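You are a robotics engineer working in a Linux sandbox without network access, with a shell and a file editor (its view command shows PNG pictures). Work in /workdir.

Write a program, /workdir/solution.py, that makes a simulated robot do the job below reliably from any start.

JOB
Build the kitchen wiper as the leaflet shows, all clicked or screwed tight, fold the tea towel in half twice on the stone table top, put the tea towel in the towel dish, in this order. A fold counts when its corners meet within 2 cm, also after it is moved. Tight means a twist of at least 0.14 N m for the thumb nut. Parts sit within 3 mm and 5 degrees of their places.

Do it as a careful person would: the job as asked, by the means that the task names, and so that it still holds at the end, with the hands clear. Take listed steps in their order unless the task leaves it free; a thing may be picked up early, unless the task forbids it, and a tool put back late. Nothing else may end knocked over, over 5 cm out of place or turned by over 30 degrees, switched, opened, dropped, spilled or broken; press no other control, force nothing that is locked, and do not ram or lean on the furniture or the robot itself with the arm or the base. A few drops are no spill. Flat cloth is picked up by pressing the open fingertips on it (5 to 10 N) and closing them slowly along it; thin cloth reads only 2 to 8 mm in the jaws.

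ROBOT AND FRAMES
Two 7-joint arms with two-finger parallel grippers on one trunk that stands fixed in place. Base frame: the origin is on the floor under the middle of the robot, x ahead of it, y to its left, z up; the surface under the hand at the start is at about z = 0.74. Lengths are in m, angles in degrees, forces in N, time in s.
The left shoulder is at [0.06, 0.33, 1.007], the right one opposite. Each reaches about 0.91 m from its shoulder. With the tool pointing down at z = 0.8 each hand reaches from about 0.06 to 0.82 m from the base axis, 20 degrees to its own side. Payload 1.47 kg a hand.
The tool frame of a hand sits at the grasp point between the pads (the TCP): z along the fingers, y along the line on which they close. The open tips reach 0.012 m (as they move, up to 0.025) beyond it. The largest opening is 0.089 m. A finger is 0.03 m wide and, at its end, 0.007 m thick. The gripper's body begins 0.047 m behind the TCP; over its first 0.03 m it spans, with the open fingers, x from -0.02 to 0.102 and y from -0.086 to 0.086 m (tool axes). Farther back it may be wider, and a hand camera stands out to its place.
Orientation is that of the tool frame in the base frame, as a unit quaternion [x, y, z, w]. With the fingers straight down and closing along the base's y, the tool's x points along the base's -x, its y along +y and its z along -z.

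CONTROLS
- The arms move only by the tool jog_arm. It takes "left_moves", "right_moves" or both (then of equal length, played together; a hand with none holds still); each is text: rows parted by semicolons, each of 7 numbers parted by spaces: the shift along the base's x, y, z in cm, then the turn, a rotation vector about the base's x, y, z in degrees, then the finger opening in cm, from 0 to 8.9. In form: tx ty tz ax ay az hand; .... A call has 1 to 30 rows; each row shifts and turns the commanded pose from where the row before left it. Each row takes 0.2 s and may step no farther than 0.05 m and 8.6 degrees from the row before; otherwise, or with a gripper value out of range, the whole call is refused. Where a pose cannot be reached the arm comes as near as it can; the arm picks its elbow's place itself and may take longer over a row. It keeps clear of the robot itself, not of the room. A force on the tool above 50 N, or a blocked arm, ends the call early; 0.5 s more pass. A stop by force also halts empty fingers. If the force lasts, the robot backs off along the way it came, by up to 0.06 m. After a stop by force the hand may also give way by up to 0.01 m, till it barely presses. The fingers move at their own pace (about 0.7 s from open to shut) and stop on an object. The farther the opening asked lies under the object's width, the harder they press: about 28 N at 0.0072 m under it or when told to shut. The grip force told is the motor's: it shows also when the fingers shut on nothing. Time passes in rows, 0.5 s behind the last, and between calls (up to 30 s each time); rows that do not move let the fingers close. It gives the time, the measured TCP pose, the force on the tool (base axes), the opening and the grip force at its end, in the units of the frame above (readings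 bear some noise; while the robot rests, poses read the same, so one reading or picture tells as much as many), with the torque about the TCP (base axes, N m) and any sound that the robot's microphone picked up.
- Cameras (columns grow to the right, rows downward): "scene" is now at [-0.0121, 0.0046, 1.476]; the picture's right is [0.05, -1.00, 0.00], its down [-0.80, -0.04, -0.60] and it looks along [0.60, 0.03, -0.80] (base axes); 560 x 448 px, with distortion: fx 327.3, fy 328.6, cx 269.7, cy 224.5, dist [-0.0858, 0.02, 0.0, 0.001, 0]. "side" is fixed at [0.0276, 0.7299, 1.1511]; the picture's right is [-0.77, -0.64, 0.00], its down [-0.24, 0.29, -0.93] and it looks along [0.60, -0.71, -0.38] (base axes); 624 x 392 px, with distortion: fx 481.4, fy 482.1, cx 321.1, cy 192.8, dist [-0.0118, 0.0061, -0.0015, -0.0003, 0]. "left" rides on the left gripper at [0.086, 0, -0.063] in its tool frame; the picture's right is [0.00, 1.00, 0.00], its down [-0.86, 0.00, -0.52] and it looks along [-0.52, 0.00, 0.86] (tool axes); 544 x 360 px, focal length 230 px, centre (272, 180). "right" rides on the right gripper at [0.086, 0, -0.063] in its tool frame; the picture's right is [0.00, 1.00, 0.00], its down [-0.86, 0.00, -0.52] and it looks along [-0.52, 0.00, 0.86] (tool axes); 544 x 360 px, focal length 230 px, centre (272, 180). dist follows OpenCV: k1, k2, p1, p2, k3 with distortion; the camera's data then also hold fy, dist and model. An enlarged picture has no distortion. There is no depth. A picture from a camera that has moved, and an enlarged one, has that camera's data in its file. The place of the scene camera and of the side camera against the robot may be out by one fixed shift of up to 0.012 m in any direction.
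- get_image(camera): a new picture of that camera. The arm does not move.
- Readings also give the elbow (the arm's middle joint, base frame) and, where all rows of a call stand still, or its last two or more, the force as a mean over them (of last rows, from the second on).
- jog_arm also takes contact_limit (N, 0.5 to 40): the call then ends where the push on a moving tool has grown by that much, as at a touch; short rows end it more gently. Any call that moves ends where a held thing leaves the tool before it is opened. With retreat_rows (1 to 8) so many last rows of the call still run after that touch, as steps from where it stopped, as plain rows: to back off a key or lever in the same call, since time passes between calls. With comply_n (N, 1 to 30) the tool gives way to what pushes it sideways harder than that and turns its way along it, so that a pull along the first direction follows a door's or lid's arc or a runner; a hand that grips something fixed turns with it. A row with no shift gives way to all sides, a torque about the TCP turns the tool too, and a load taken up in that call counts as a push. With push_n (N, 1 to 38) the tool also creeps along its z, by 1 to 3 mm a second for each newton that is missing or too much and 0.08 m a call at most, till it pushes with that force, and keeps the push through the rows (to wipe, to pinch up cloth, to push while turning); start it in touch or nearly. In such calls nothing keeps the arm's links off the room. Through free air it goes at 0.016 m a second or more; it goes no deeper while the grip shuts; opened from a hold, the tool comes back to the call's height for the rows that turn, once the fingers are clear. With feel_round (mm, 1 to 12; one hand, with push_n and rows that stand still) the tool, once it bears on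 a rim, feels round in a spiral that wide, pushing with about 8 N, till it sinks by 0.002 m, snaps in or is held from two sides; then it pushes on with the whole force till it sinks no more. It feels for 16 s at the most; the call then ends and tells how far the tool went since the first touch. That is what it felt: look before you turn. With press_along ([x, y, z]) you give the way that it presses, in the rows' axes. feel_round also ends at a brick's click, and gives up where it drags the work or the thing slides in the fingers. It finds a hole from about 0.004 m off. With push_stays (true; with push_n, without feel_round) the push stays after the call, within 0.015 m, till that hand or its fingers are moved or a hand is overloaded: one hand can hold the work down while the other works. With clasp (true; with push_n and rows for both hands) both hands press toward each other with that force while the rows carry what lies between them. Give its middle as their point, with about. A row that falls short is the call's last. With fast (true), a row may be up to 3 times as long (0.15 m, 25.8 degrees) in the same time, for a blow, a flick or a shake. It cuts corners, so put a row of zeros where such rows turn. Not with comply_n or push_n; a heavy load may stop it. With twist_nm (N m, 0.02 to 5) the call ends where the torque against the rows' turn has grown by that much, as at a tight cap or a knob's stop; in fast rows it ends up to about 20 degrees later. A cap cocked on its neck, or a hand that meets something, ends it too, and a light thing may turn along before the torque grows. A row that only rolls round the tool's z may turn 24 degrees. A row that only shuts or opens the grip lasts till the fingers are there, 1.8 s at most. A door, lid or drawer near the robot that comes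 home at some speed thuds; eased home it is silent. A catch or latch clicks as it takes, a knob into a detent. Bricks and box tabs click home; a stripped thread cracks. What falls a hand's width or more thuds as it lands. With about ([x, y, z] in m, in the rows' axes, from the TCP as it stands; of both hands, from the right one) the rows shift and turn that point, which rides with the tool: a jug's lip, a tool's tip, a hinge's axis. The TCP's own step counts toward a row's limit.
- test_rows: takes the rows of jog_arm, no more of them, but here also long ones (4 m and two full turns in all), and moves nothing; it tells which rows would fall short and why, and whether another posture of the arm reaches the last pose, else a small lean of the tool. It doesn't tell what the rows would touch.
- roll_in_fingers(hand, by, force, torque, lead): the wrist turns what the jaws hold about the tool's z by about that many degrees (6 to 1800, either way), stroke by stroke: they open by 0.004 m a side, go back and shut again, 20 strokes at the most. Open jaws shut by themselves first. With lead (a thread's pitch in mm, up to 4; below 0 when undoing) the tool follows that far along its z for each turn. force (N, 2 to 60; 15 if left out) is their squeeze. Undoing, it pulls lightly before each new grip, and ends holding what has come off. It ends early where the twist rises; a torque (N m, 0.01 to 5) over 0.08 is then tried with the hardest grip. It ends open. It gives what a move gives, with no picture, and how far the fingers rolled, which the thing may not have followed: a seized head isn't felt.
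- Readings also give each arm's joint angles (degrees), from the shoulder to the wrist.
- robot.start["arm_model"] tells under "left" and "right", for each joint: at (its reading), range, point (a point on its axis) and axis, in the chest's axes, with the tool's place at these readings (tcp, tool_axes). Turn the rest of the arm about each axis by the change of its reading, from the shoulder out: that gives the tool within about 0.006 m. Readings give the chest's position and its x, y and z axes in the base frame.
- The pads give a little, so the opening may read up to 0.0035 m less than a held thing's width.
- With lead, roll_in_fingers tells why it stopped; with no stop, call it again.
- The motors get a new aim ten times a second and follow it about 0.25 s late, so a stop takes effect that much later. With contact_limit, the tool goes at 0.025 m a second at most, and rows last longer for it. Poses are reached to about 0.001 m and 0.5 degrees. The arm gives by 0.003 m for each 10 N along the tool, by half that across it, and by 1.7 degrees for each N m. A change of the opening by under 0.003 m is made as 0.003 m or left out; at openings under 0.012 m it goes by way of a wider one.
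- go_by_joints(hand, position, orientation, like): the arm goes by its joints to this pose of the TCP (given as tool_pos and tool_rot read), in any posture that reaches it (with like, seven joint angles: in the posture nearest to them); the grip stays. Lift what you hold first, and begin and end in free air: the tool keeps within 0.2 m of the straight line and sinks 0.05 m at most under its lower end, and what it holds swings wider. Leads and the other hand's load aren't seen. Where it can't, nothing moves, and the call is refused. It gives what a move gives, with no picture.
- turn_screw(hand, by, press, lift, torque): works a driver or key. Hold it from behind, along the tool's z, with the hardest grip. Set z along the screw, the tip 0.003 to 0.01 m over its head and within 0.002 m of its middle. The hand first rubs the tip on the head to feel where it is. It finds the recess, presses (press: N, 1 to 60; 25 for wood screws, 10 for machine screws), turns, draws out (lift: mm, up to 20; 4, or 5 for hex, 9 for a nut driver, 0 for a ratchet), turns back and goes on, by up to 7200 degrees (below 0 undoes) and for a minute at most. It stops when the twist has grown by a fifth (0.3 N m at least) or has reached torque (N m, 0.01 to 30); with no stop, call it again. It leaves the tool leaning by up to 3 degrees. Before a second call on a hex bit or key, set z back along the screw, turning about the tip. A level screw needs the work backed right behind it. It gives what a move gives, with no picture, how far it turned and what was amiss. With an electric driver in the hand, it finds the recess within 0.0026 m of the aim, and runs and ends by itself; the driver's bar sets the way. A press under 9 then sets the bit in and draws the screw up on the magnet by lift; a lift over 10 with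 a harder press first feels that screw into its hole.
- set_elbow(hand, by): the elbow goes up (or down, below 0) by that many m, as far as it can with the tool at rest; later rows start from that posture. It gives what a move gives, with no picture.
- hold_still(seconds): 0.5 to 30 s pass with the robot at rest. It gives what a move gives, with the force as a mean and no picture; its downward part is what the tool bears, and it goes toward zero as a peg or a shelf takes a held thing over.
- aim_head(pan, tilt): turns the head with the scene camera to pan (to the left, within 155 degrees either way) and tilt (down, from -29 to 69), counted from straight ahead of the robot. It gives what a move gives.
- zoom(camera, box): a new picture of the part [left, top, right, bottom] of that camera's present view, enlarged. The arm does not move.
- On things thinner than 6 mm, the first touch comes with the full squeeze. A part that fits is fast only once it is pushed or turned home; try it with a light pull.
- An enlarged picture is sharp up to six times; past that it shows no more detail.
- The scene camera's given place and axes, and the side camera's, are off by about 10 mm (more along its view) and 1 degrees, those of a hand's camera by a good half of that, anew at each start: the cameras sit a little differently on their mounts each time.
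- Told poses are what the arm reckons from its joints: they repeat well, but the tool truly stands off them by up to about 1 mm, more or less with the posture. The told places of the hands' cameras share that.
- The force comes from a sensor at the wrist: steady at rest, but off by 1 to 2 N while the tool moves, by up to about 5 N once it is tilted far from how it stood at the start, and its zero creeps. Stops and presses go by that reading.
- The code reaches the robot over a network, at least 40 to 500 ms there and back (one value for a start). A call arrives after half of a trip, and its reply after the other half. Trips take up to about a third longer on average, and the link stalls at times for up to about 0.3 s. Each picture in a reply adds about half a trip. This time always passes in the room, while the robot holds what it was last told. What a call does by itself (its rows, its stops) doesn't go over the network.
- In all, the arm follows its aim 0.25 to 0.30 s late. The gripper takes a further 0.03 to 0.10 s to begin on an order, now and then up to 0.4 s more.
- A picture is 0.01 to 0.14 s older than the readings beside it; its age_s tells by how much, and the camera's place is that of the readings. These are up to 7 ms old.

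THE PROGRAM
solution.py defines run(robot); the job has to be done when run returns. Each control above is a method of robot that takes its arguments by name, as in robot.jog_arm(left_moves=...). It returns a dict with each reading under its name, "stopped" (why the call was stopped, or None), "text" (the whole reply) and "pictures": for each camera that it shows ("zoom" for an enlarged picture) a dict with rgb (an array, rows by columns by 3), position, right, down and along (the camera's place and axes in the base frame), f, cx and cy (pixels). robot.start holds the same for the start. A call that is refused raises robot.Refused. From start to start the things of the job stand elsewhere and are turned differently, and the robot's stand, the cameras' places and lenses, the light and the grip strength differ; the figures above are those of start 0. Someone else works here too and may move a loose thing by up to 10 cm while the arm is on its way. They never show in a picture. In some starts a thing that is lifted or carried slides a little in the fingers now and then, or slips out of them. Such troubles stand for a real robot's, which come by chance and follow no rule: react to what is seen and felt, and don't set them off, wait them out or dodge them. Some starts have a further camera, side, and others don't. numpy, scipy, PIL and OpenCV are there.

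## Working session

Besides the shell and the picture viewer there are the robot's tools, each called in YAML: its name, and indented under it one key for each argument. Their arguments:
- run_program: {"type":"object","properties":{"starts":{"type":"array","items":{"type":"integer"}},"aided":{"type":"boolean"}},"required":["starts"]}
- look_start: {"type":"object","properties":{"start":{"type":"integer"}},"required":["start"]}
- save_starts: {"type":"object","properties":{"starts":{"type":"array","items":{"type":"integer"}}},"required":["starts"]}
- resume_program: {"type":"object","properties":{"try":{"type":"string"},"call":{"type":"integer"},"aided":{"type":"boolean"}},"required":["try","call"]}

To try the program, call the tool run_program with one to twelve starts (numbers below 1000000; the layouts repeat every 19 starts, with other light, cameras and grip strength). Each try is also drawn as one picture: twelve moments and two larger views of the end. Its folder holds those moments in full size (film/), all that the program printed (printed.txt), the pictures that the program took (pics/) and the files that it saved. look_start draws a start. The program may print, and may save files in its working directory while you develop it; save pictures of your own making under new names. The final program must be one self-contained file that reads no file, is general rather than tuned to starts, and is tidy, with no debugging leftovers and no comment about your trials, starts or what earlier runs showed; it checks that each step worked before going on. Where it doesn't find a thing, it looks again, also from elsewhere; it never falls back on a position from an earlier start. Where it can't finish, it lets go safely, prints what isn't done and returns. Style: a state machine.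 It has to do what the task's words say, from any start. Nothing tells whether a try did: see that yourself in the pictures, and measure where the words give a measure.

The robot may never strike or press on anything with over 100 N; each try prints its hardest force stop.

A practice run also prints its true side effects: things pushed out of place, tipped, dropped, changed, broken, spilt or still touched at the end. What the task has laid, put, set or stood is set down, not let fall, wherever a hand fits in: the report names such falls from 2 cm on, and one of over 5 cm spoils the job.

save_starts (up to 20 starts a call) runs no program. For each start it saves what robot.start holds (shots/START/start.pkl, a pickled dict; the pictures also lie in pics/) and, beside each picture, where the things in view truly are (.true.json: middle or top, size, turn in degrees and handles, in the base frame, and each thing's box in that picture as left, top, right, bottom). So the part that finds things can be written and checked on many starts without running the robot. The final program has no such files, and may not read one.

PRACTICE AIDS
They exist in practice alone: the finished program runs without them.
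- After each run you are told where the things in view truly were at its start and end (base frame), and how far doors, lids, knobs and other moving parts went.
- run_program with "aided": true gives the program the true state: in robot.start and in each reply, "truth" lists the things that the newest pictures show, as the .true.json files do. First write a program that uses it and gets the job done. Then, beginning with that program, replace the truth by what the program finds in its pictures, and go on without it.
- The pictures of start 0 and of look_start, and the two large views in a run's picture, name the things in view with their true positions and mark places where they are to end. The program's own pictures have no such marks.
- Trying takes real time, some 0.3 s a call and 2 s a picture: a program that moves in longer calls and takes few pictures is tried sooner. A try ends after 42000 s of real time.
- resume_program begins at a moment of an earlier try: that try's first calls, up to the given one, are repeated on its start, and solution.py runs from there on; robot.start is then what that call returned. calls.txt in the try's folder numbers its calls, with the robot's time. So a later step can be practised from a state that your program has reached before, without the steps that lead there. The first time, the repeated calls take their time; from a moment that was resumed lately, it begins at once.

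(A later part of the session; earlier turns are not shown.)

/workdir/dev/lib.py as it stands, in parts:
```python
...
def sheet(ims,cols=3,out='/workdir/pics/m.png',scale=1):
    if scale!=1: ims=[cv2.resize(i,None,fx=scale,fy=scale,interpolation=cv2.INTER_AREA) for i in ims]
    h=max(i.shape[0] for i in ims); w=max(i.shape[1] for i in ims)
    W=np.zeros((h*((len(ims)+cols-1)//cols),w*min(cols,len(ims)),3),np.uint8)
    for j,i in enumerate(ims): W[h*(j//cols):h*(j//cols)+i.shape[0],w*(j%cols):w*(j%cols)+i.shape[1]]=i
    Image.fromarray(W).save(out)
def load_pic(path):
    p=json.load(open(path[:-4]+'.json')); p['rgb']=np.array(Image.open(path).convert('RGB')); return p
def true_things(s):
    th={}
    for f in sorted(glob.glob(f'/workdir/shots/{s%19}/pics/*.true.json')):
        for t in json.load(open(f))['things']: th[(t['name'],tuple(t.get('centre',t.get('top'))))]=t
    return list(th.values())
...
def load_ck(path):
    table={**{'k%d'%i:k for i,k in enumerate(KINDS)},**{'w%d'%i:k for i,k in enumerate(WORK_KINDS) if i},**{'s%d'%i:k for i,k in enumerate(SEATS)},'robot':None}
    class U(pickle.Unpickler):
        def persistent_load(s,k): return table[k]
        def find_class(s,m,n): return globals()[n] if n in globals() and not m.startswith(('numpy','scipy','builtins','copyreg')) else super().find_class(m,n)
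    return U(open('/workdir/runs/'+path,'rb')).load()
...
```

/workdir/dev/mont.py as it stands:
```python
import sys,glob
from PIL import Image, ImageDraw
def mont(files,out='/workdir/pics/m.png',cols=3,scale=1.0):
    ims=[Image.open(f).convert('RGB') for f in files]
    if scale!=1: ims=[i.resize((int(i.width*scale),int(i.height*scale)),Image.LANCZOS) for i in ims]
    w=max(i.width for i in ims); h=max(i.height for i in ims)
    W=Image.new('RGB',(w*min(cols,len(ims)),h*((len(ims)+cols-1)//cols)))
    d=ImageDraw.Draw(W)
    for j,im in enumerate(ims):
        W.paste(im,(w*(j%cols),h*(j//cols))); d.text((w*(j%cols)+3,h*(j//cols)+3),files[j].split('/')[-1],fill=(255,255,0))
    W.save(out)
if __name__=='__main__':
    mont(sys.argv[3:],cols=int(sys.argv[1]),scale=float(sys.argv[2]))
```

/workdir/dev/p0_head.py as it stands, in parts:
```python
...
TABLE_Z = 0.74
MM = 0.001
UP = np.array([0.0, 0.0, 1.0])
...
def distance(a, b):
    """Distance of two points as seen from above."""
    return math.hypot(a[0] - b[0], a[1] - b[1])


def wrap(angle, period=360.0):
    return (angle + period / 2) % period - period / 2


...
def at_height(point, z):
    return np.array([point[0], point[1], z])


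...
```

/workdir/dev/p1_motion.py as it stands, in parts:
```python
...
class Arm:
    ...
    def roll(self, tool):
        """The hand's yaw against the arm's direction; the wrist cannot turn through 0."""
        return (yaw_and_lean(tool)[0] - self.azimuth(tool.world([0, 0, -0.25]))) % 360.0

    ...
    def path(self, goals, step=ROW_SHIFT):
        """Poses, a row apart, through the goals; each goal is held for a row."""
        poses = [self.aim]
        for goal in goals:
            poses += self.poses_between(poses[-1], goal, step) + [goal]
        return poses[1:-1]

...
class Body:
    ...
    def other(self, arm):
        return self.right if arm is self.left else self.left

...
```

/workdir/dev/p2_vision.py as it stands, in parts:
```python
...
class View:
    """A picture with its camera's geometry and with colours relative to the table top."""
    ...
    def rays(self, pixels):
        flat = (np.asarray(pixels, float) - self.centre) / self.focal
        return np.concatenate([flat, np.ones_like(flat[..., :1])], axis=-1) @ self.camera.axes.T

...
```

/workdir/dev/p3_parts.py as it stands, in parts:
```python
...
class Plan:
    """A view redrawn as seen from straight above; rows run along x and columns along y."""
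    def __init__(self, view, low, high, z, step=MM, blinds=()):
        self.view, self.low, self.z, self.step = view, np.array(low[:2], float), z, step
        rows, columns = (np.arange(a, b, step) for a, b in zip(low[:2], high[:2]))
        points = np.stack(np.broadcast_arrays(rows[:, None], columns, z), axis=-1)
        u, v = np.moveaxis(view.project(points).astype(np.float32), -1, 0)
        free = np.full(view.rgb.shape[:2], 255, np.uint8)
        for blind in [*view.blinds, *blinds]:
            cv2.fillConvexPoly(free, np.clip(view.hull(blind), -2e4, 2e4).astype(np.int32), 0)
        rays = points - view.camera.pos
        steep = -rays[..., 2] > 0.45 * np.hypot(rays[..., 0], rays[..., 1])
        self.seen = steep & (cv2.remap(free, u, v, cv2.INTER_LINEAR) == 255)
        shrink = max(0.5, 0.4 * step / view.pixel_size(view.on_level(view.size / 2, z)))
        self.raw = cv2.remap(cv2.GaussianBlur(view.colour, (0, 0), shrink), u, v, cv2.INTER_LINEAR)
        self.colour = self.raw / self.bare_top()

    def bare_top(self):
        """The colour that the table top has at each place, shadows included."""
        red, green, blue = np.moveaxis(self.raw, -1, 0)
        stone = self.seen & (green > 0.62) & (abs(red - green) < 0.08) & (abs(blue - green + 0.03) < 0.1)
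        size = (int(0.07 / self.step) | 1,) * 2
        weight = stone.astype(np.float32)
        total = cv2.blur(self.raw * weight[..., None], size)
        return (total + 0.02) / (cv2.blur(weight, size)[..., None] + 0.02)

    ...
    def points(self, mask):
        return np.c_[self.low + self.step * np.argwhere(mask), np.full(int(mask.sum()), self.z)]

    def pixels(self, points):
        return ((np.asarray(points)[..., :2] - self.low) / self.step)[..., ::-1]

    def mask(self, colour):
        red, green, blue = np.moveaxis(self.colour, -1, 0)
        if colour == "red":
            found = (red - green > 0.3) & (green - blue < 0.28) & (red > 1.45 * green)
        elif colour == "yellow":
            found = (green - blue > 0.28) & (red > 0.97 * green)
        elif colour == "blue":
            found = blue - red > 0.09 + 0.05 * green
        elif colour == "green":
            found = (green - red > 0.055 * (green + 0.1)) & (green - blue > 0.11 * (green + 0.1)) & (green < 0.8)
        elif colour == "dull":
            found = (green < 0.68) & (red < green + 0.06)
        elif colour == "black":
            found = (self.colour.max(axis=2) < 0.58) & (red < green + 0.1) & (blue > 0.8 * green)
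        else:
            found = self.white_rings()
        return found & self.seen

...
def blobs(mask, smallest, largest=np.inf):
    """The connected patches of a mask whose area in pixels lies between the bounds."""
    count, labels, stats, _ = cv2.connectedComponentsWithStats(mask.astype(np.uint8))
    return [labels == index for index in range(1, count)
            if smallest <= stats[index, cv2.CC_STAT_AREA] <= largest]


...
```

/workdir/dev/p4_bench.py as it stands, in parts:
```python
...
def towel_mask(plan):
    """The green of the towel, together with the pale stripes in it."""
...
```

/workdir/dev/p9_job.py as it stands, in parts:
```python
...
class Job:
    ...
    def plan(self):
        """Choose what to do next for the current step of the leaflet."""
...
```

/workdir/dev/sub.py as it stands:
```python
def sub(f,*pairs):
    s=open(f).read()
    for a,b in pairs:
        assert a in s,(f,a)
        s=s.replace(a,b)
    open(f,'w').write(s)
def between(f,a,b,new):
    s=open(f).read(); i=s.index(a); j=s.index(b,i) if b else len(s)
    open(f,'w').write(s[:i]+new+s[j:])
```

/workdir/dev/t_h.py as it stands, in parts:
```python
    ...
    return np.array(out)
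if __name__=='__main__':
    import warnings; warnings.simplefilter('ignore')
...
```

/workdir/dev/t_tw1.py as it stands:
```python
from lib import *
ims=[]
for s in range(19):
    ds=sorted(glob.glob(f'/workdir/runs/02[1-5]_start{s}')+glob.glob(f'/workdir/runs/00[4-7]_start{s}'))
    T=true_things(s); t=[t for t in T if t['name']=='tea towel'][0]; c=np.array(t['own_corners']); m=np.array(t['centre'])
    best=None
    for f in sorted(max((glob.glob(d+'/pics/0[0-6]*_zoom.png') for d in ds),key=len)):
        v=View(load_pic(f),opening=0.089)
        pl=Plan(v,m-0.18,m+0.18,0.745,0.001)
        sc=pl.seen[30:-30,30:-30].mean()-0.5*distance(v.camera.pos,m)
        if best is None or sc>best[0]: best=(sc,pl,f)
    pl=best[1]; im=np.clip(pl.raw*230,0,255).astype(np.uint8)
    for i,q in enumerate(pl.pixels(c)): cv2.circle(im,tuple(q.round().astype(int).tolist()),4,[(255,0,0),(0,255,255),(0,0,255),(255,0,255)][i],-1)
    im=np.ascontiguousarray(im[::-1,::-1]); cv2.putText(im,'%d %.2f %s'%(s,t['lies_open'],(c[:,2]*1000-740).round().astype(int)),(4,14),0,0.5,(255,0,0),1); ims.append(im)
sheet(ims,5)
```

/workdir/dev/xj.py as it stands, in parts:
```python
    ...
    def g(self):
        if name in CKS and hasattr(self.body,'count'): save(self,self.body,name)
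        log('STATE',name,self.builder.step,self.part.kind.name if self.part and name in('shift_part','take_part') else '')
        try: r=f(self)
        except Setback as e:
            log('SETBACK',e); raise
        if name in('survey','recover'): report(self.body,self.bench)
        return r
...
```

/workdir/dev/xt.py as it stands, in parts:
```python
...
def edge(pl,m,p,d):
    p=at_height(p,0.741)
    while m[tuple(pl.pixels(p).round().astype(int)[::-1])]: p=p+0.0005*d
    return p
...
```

```bash
cd /workdir && cat dev/xe.py && ls runs | tail -20
```

```text
def sides(c): log('RESULT sides',[round(1000*distance(c[i],c[(i+1)%4])) for i in range(4)],[round(1000*distance(c[i],c[i+2])) for i in range(2)])
def run(robot):
    job,b,L,R=fresh(robot,524)
    c=snap(b,'start',(0.5,0,0.74),0.22); sides(c)
    d=unit(at_height(c[3]-c[1],0)); stroke(b,R,c[3]-0.3*d,L,c[3]-0.06*d,c[3]+0.035*d); away(b)
    c=snap(b,'diag3',(0.5,0,0.74),0.22); sides(c)
    d=unit(at_height(c[2]-c[0],0)); stroke(b,L,c[2]-0.3*d,R,c[2]-0.06*d,c[2]+0.03*d); away(b)
    c=snap(b,'diag2',(0.5,0,0.74),0.22); sides(c)
    d=unit(at_height(c[2]-c[3],0)); i=unit(at_height(c[0]-c[3],0))*0.017; stroke(b,L,c[3]+0.02*d+i,R,c[2]-0.05*d+i,c[2]+0.015*d+i); away(b)
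    c=snap(b,'edge',(0.5,0,0.74),0.22); sides(c)
    top(job,R,c.mean(axis=0),'flat',0.22,z=1.08); save(job,b,'flat')
028_start6
029_start6
030_start6
031_start6
032_start6
033_start6
034_start6
035_start6
036_start6
037_start6
038_start6
039_start6
040_start6
041_start6
042_start6
043_start6
044_start6
045_start6
046_start6
047_start6
```

```bash
cd /workdir/dev && python3 t_tw1.py
```

```text
(no output)
```

View /workdir/pics/m.png

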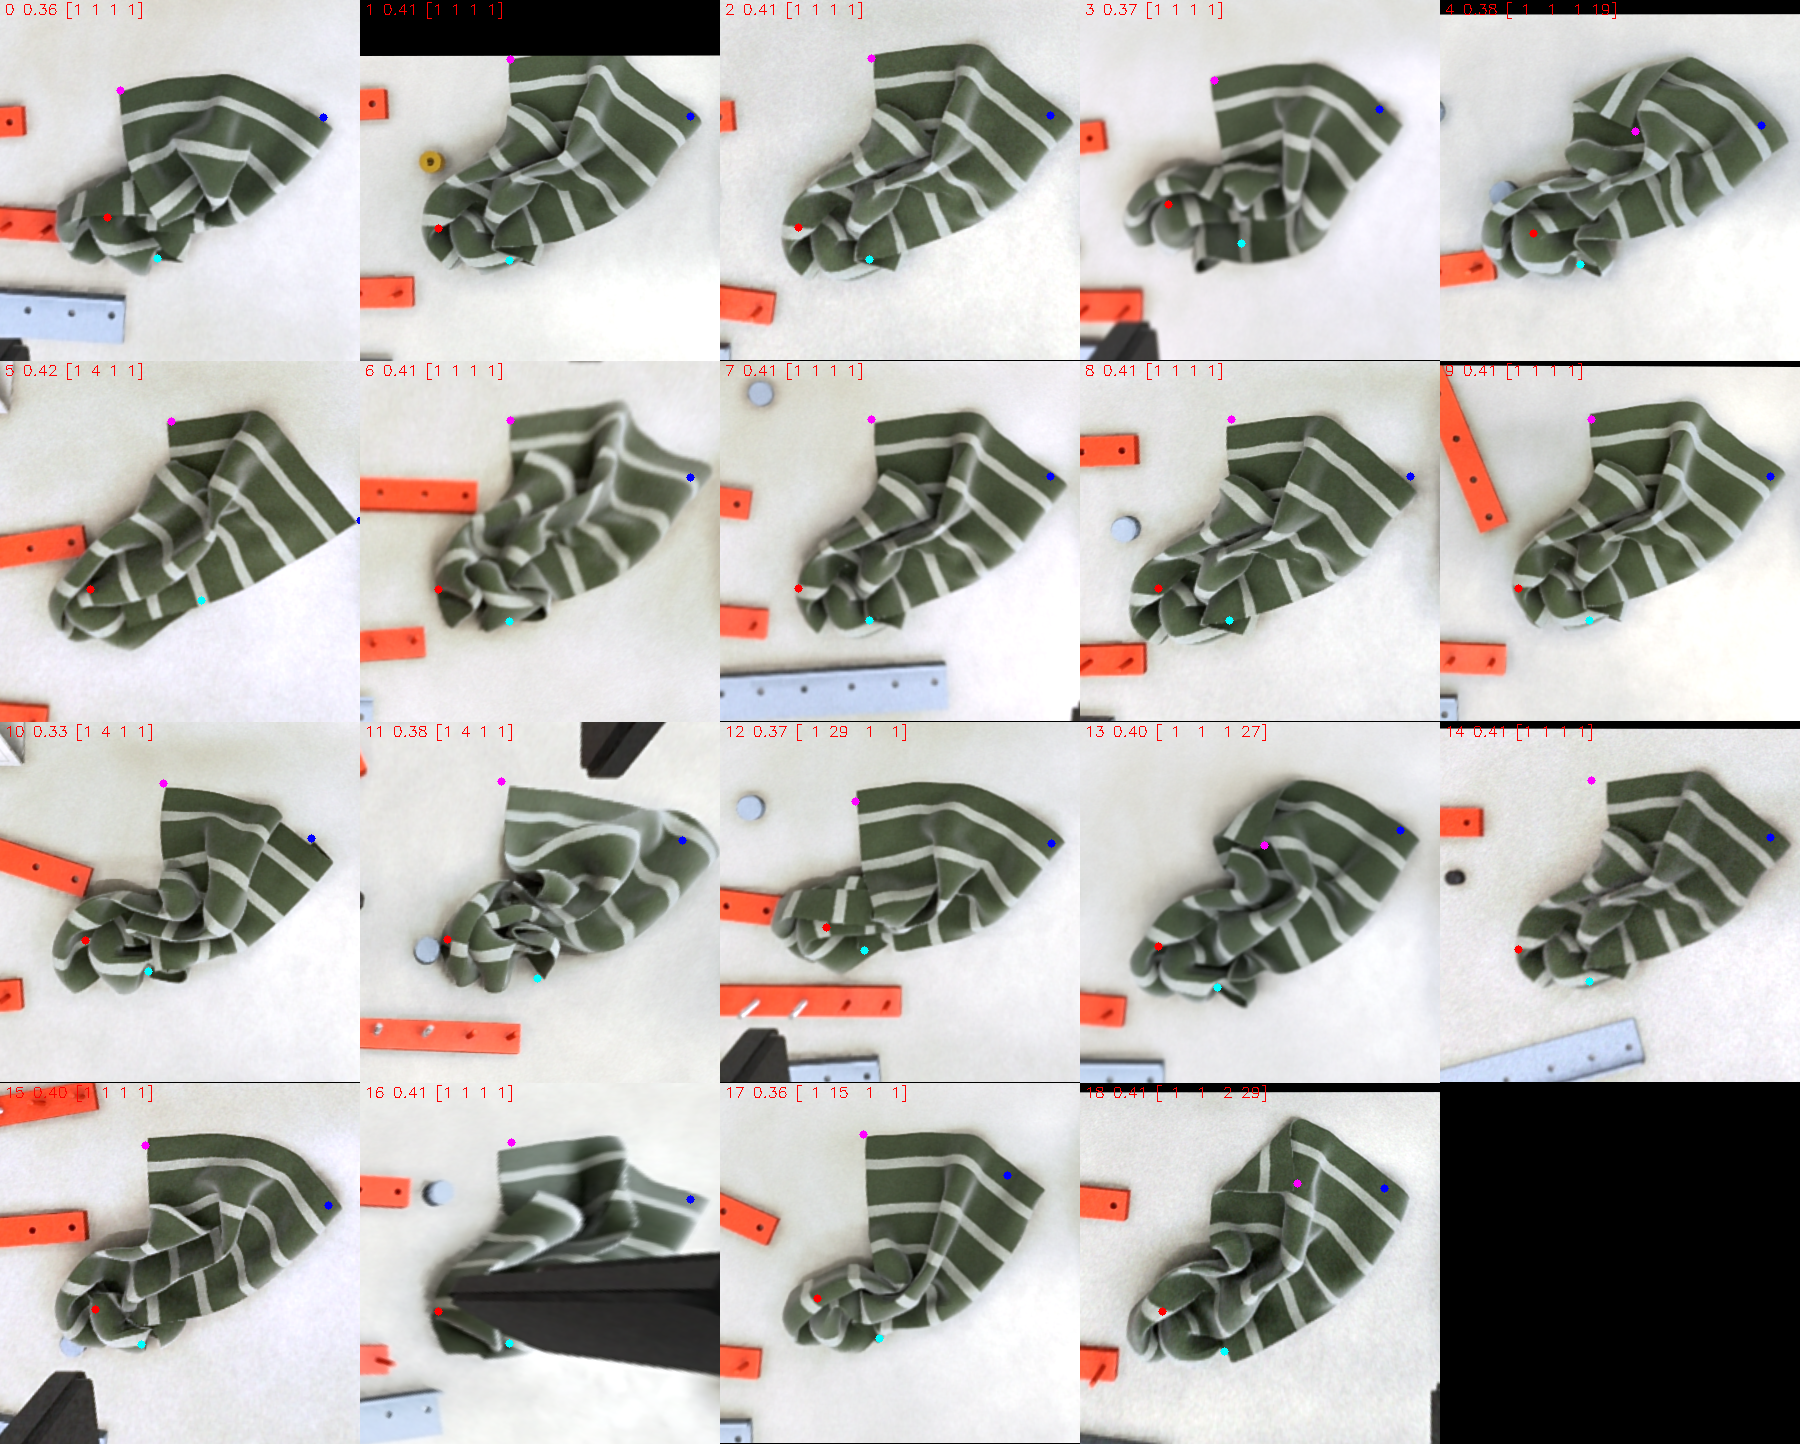

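```bash
cd /workdir/dev && ls ../runs/04[1-7]_start6/s*.png | tr '\n' ' '; cat > t_lay.py <<'E'
from lib import *
for s in range(19):
    T=true_things(s); g=lambda n:[t for t in T if n in t['name']][0]
    t=g('tea towel'); c=np.array(t['own_corners']); d=g('dish')
    ck=sorted(glob.glob(f'/workdir/runs/02[1-5]_start{s}/ck*.pkl'))
    o=''
    for f in ck[::-1]:
        try:
            j=load_ck(f[len('/workdir/runs/'):]); b=j.bench; o='front %.3f leaf %s %.0f'%(b.front,b.leaflet.foot.pos[:2].round(3),b.leaflet.foot.yaw); break
        except Exception as e: o=str(e)[:40]
    print(s,o,'dish',d['top'][:2],round(wrap(d['yaw']+90,180)),'c3',c[3,:2],'%.2f'%distance(c[3],(0.06,0.33)),'c2',c[2,:2],'%.2f'%distance(c[2],(0.06,-0.33)),t.get('size'))
E
python3 t_lay.py; python3 mont.py 3 1 ../runs/041_start6/s*flat*.png ../runs/047_start6/s*flat*.png ../runs/043_start6/s0*.png
```

```text
../runs/041_start6/s01_start.png ../runs/041_start6/s02_flat.png ../runs/041_start6/s03_up.png ../runs/041_start6/s04_fold1.png ../runs/042_start6/s01_start.png ../runs/042_start6/s02_pinchR.png ../runs/042_start6/s03_pinched.png ../runs/042_start6/s04_up3.png ../runs/042_start6/s05_up.png ../runs/042_start6/s10_side.png ../runs/042_start6/s11_side.png ../runs/043_start6/s01_flat.png ../runs/043_start6/s02_up.png ../runs/043_start6/s03_fold1.png ../runs/043_start6/s04_pinchR.png ../runs/043_start6/s05_pinched.png ../runs/043_start6/s06_up3.png ../runs/043_start6/s07_up.png ../runs/044_start6/s01_free.png ../runs/044_start6/s02_regrip.png ../runs/044_start6/s03_up.png ../runs/044_start6/s04_down.png ../runs/044_start6/s05_down.png ../runs/044_start6/s06_up.png ../runs/044_start6/s07_dish.png ../runs/045_start6/s01_drag40.png ../runs/045_start6/s02_drag40.png ../runs/045_start6/s03_drag80.png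 ../runs/045_start6/s04_drag80.png ../runs/045_start6/s05_arc.png ../runs/045_start6/s06_arc.png ../runs/045_start6/s07_lean45.png ../runs/045_start6/s08_lean45.png ../runs/045_start6/s09_free.png ../runs/045_start6/s10_fold2.png ../runs/046_start6/s01_start.png ../runs/046_start6/s02_touch.png ../runs/046_start6/s03_gripped.png ../runs/046_start6/s04_gripped.png ../runs/046_start6/s05_hang.png ../runs/046_start6/s06_free.png ../runs/046_start6/s07_fold2.png ../runs/047_start6/s01_start.png ../runs/047_start6/s02_diag3.png 0 front 0.338 leaf [0.803 0.225] -3 dish [0.526, -0.503] -9 c3 [ 0.654 -0.108] 0.74 c2 [ 0.627 -0.311] 0.57 None
1 front 0.442 leaf [0.826 0.18 ] 8 dish [0.683, -0.496] 2 c3 [ 0.816 -0.156] 0.90 c2 [ 0.759 -0.336] 0.70 None
2 front 0.340 leaf [0.819 0.177] 1 dish [0.607, -0.492] -14 c3 [ 0.716 -0.157] 0.82 c2 [ 0.659 -0.336] 0.60 None
3 front 0.292 leaf [0.76  0.263] -2 dish [0.527, -0.444] -8 c3 [ 0.649 -0.071] 0.71 c2 [ 0.62  -0.236] 0.57 None
4 front 0.392 leaf [0.846 0.263] 3 dish [0.697, -0.456] -16 c3 [ 0.703 -0.141] 0.80 c2 [ 0.709 -0.267] 0.65 None
5 front 0.292 leaf [0.75  0.216] -4 dish [0.6, -0.483] 1 c3 [ 0.732 -0.162] 0.83 c2 [ 0.633 -0.351] 0.57 None
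6 front 0.244 leaf [0.711 0.261] -4 dish [0.483, -0.445] 6 c3 [ 0.616 -0.106] 0.71 c2 [ 0.559 -0.286] 0.50 None
7 front 0.338 leaf [0.794 0.136] -3 dish [0.607, -0.598] 9 c3 [ 0.716 -0.257] 0.88 c2 [ 0.659 -0.436] 0.61 None
8 front 0.342 leaf [0.793 0.326] -0 dish [0.633, -0.375] -9 c3 [ 0.716 -0.057] 0.76 c2 [ 0.659 -0.236] 0.61 None
9 front 0.388 leaf [0.811 0.167] 4 dish [0.63, -0.602] 16 c3 [ 0.766 -0.257] 0.92 c2 [ 0.709 -0.436] 0.66 None
10 front 0.338 leaf [0.743 0.209] -1 dish [0.664, -0.504] -14 c3 [ 0.725 -0.161] 0.83 c2 [ 0.67  -0.309] 0.61 None
11 front 0.242 leaf [0.711 0.185] -2 dish [0.476, -0.46] -20 c3 [ 0.628 -0.093] 0.71 c2 [ 0.569 -0.274] 0.51 None
12 front 0.340 leaf [0.817 0.234] -3 dish [0.555, -0.493] 4 c3 [ 0.683 -0.105] 0.76 c2 [ 0.641 -0.301] 0.58 None
13 front 0.390 leaf [0.856 0.116] -0 dish [0.592, -0.456] -2 c3 [ 0.687 -0.162] 0.80 c2 [ 0.702 -0.298] 0.64 None
14 front 0.392 leaf [0.884 0.253] 1 dish [0.616, -0.408] -5 c3 [ 0.766 -0.057] 0.81 c2 [ 0.709 -0.236] 0.66 None
15 front 0.290 leaf [0.76  0.245] 2 dish [0.515, -0.453] -17 c3 [ 0.673 -0.074] 0.73 c2 [ 0.613 -0.257] 0.56 None
16 front 0.292 leaf [0.762 0.27 ] -5 dish [0.495, -0.45] -21 c3 [ 0.666 -0.107] 0.75 c2 [ 0.609 -0.286] 0.55 None
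17 front 0.390 leaf [0.866 0.272] -3 dish [0.659, -0.486] 13 c3 [ 0.751 -0.141] 0.84 c2 [ 0.71  -0.285] 0.65 None
18  dish [0.569, -0.433] -3 c3 [ 0.639 -0.157] 0.76 c2 [ 0.634 -0.244] 0.58 NoneTraceback (most recent call last):
  File "/workdir/dev/mont.py", line 13, in <module>
    mont(sys.argv[3:],cols=int(sys.argv[1]),scale=float(sys.argv[2]))
    ~~~~^^^^^^^^^^^^^^^^^^^^^^^^^^^^^^^^^^^^^^^^^^^^^^^^^^^^^^^^^^^^^
  File "/workdir/dev/mont.py", line 4, in mont
    ims=[Image.open(f).convert('RGB') for f in files]
         ~~~~~~~~~~^^^
    fp = builtins.open(filename, "rb")
FileNotFoundError: [Errno 2] No such file or directory: '../runs/047_start6/s*flat*.png'
```

View /workdir/pics/m.png

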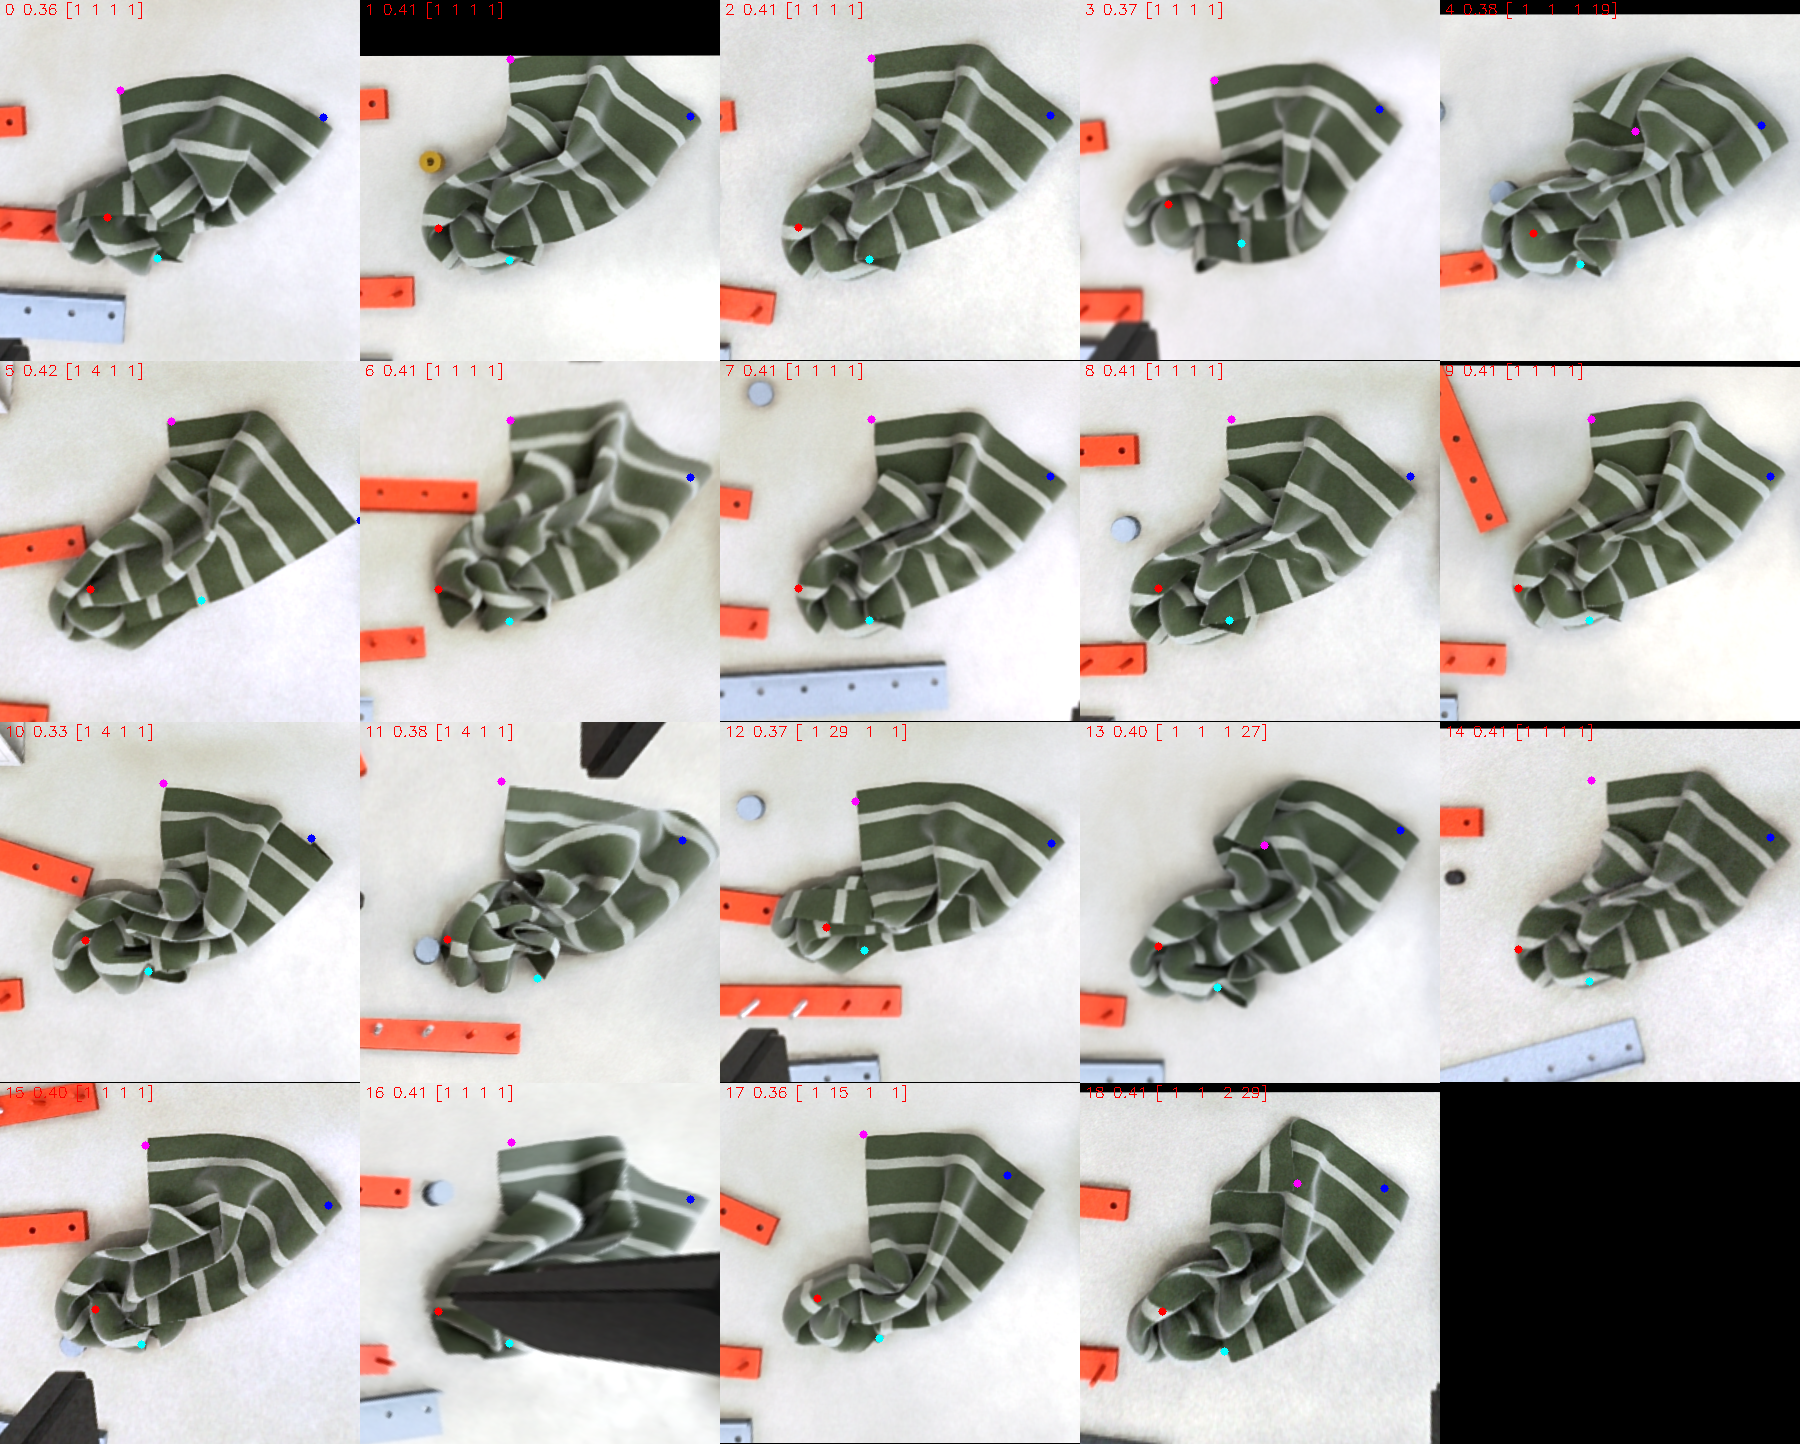

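```bash
cd /workdir/dev && python3 mont.py 3 0.9 ../runs/041_start6/s02_flat.png ../runs/043_start6/s01_flat.png ../runs/043_start6/s03_fold1.png ../runs/047_start6/s01_start.png ../runs/044_start6/s03_up.png ../runs/045_start6/s10_fold2.png
```

```text
(no output)
```

View /workdir/pics/m.png

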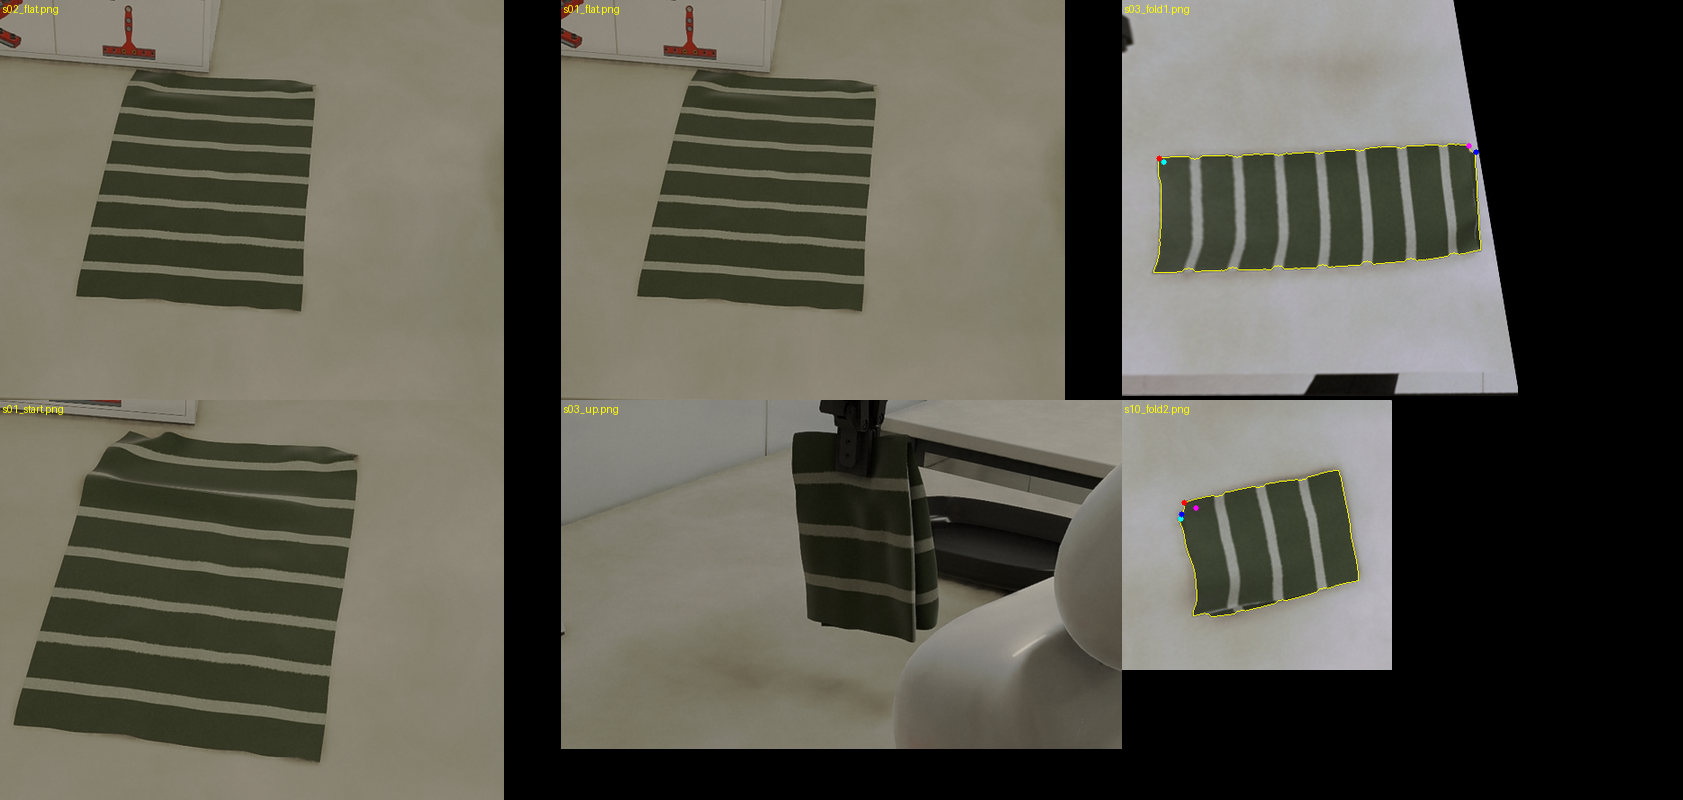

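```bash
cd /workdir/dev && python3 - <<'E'
from sub import *
sub('p3_parts.py',
("""        steep = -rays[..., 2] > 0.45 * np.hypot(rays[..., 0], rays[..., 1])
        self.seen = steep & (cv2.remap(free, u, v, cv2.INTER_LINEAR) == 255)
""","""        self.slant = np.hypot(rays[..., 0], rays[..., 1]) / -rays[..., 2]
        self.seen = (self.slant < 2.2) & (cv2.remap(free, u, v, cv2.INTER_LINEAR) == 255)
"""),
("""    def bare_top(self):
""","""    def take_in(self, other):
        \"\"\"Take over what another plan of the same area shows from more nearly above.\"\"\"
        better = other.seen & (~self.seen | (other.slant < self.slant))
        for layer in ("raw", "colour", "slant", "seen"):
            getattr(self, layer)[better] = getattr(other, layer)[better]
        return self

    def bare_top(self):
"""),
("""    def mask(self, colour):
""","""    def sample(self, mask, points):
        \"\"\"A mask's values at these points; it is empty beyond the plan.\"\"\"
        columns, rows = np.moveaxis(self.pixels(points), -1, 0)
        return ndimage.map_coordinates(mask, [rows, columns], order=0)

    def mask(self, colour):
"""),
("""        self.view, self.low, self.z, self.step = view, np.array(low[:2], float), z, step
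""","""        self.low, self.z, self.step = np.array(low[:2], float), z, step
"""))
E
grep -n "plan.view\|\.view\b" p*.py
cat > p70_cloth.py <<'E'


# ---------------------------------------------------------------- seeing the tea towel

TOWEL_WIDTH, TOWEL_LENGTH = 0.253, 0.358
CLOTH_Z = TABLE_Z + MM


def left_of(direction):
    return np.cross(UP, direction)


def fitted_line(points):
    """A point and the direction of the line along most of the points, and how far they stray from it."""
    x, y, *middle = cv2.fitLine((points[:, :2] / MM).astype(np.float32), cv2.DIST_HUBER, 0.7, 0.01, 0.01)[:, 0]
    point, direction = at_height(np.array(middle) * MM, CLOTH_Z), np.array([x, y, 0.0])
    direction *= np.sign(direction @ (points[-1] - points[0]))
    return point, direction, np.sqrt(np.mean(((points - point) @ left_of(direction)) ** 2))


def crossing(point, direction, other_point, other_direction):
    normal = left_of(other_direction)
    return point + direction * ((other_point - point) @ normal) / (direction @ normal)


@dataclass(eq=False)
class Corner:
    """A corner of the towel and the directions in which the short and the long edge leave it.

    `index` is its place on the outline, and `way` is 1 if the short edge follows it there, else -1.
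    """

    pos: np.ndarray
    short: np.ndarray
    long: np.ndarray
    index: int
    way: int
    merit: float


class Cloth:
    """The towel as seen from above: its outline, a point each mm and anticlockwise, and its free corners."""

    def __init__(self, plan, mask):
        self.plan, self.mask = plan, mask
        self.points = plan.points(mask)
        self.middle, self.area = self.points.mean(axis=0), len(self.points) * plan.step ** 2
        contour = cv2.findContours(mask.astype(np.uint8), cv2.RETR_EXTERNAL, cv2.CHAIN_APPROX_NONE)[0][0][:, 0]
        outline = ndimage.gaussian_filter1d(np.array([plan.point(*pixel) for pixel in contour]), 1.2, 0, mode="wrap")
        if np.cross(outline, np.roll(outline, -1, axis=0))[:, 2].sum() < 0:
            outline = outline[::-1]
        marks = np.cumsum(np.linalg.norm(outline - np.roll(outline, 1, axis=0), axis=1))
        self.outline = np.stack([np.interp(np.arange(0, marks[-1], MM), marks, axis, period=marks[-1])
                                 for axis in outline.T], axis=1)
        self.green = plan.mask("green") & mask
        self.stripes = ndimage.binary_erosion(mask, iterations=2) & ~self.green
        self.corners = self.find_corners()

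    @property
    def lies_open(self):
        return self.area / (TOWEL_WIDTH * TOWEL_LENGTH)

    def along(self, index, first, last):
        """The outline from so many mm after a place on it to so many; below 0 is before it."""
        steps = np.arange(first, last, 1 if last > first else -1)
        return self.outline[(index + steps) % len(self.outline)]

    def find_corners(self):
        before, after = (np.roll(self.outline, shift, axis=0) - self.outline for shift in (18, -18))
        angles = np.degrees(np.arctan2(np.cross(after, before)[:, 2], (after * before).sum(axis=1))) % 360
        sharpest = (angles < 128) & (angles == ndimage.minimum_filter1d(angles, 41, mode="wrap"))
        corners = [max((self.corner_at(index, way) for way in (1, -1)), key=lambda corner: corner.merit)
                   for index in np.flatnonzero(sharpest)]
        return [corner for corner in corners if corner.merit > 0.3]

    def corner_at(self, index, way):
        """A real corner is square and green, and has a stripe a little way from its short edge."""
        short_point, short, short_stray = fitted_line(self.along(index, 6 * way, 42 * way))
        long_point, long, long_stray = fitted_line(self.along(index, -6 * way, -42 * way))
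        skew = abs(short @ long)
        pos = crossing(short_point, short, long_point, long) if skew < 0.8 else self.outline[index]
        grid = pos + np.arange(6, 40)[:, None, None] * MM * short + np.arange(4, 52)[:, None] * MM * long
        green = self.plan.sample(self.green, grid[:, :18]).mean()
        stripe = self.plan.sample(self.stripes, grid[:, 22:]).mean(axis=0).max()
        merit = green ** 2 * stripe * math.exp(-(skew / 0.5) ** 2 - (short_stray ** 2 + long_stray ** 2) / 0.003 ** 2)
        return Corner(pos, short, long, index, way, merit)
E
cat > t_cl.py <<'E'
from lib import *
def show(cl,tag,half=0.19,c=None):
    pl=cl.plan; im=np.clip(pl.raw*200,0,255).astype(np.uint8); im[~pl.seen]=0
    for q in pl.pixels(cl.outline).round().astype(int): im[q[1],q[0]]=(255,255,0)
    P=lambda p:tuple(pl.pixels(p).round().astype(int).tolist())
    for k in cl.corners:
        cv2.line(im,P(k.pos),P(k.pos+0.04*k.short),(255,0,0),2); cv2.line(im,P(k.pos),P(k.pos+0.04*k.long),(0,0,255),2)
    m=np.array(P(cl.middle)); h=round(half*1000); im=np.pad(im,((h,h),(h,h),(0,0)))[m[1]:m[1]+2*h,m[0]:m[0]+2*h]
    im=np.ascontiguousarray(im[::-1,::-1])
    for k in cl.corners: cv2.putText(im,'%.2f'%k.merit,tuple((h-(np.array(P(k.pos))-m)*0.85-[15,0]).astype(int).tolist()),0,0.5,(255,0,255),2)
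    cv2.putText(im,'%s %.2f'%(tag,cl.lies_open),(4,14),0,0.5,(255,0,0),1); return im
if __name__=='__main__':
  ims=[]
  for s in range(18):
    ck=sorted(glob.glob(f'/workdir/runs/02[1-5]_start{s}/ck*.pkl'))[-1]; j=load_ck(ck[len('/workdir/runs/'):]); err=j.hands.eyes[j.body.right].error
    m=np.array([t for t in true_things(s) if t['name']=='tea towel'][0]['centre']); ps=[]
    for f in sorted(glob.glob(os.path.dirname(ck)+'/pics/0[0-6]*_zoom.png')):
        p=load_pic(f)
        if p['position'][1]<-0.1 and p['position'][2]>1.05: ps.append(Plan(View(p,err,0.089),m-0.25,m+0.25,CLOTH_Z))
    if not ps: continue
    pl=functools.reduce(Plan.take_in,ps); mask=max(blobs(towel_mask(pl),1000),key=np.sum)
    ims.append(show(Cloth(pl,mask),s))
  sheet(ims,6,scale=0.8)
E
python3 t_cl.py
```

```text
p2_vision.py:191:        places = self.view.project(frame.world(self.points), camera)
p3_parts.py:397:        return np.concatenate([match.misses(placed[index], match.view.told @ error) for index, match in matches]
p3_parts.py:400:    if len({match.view.told.pos.tobytes() for _, match in matches}) < (2 if measured else 3):
```

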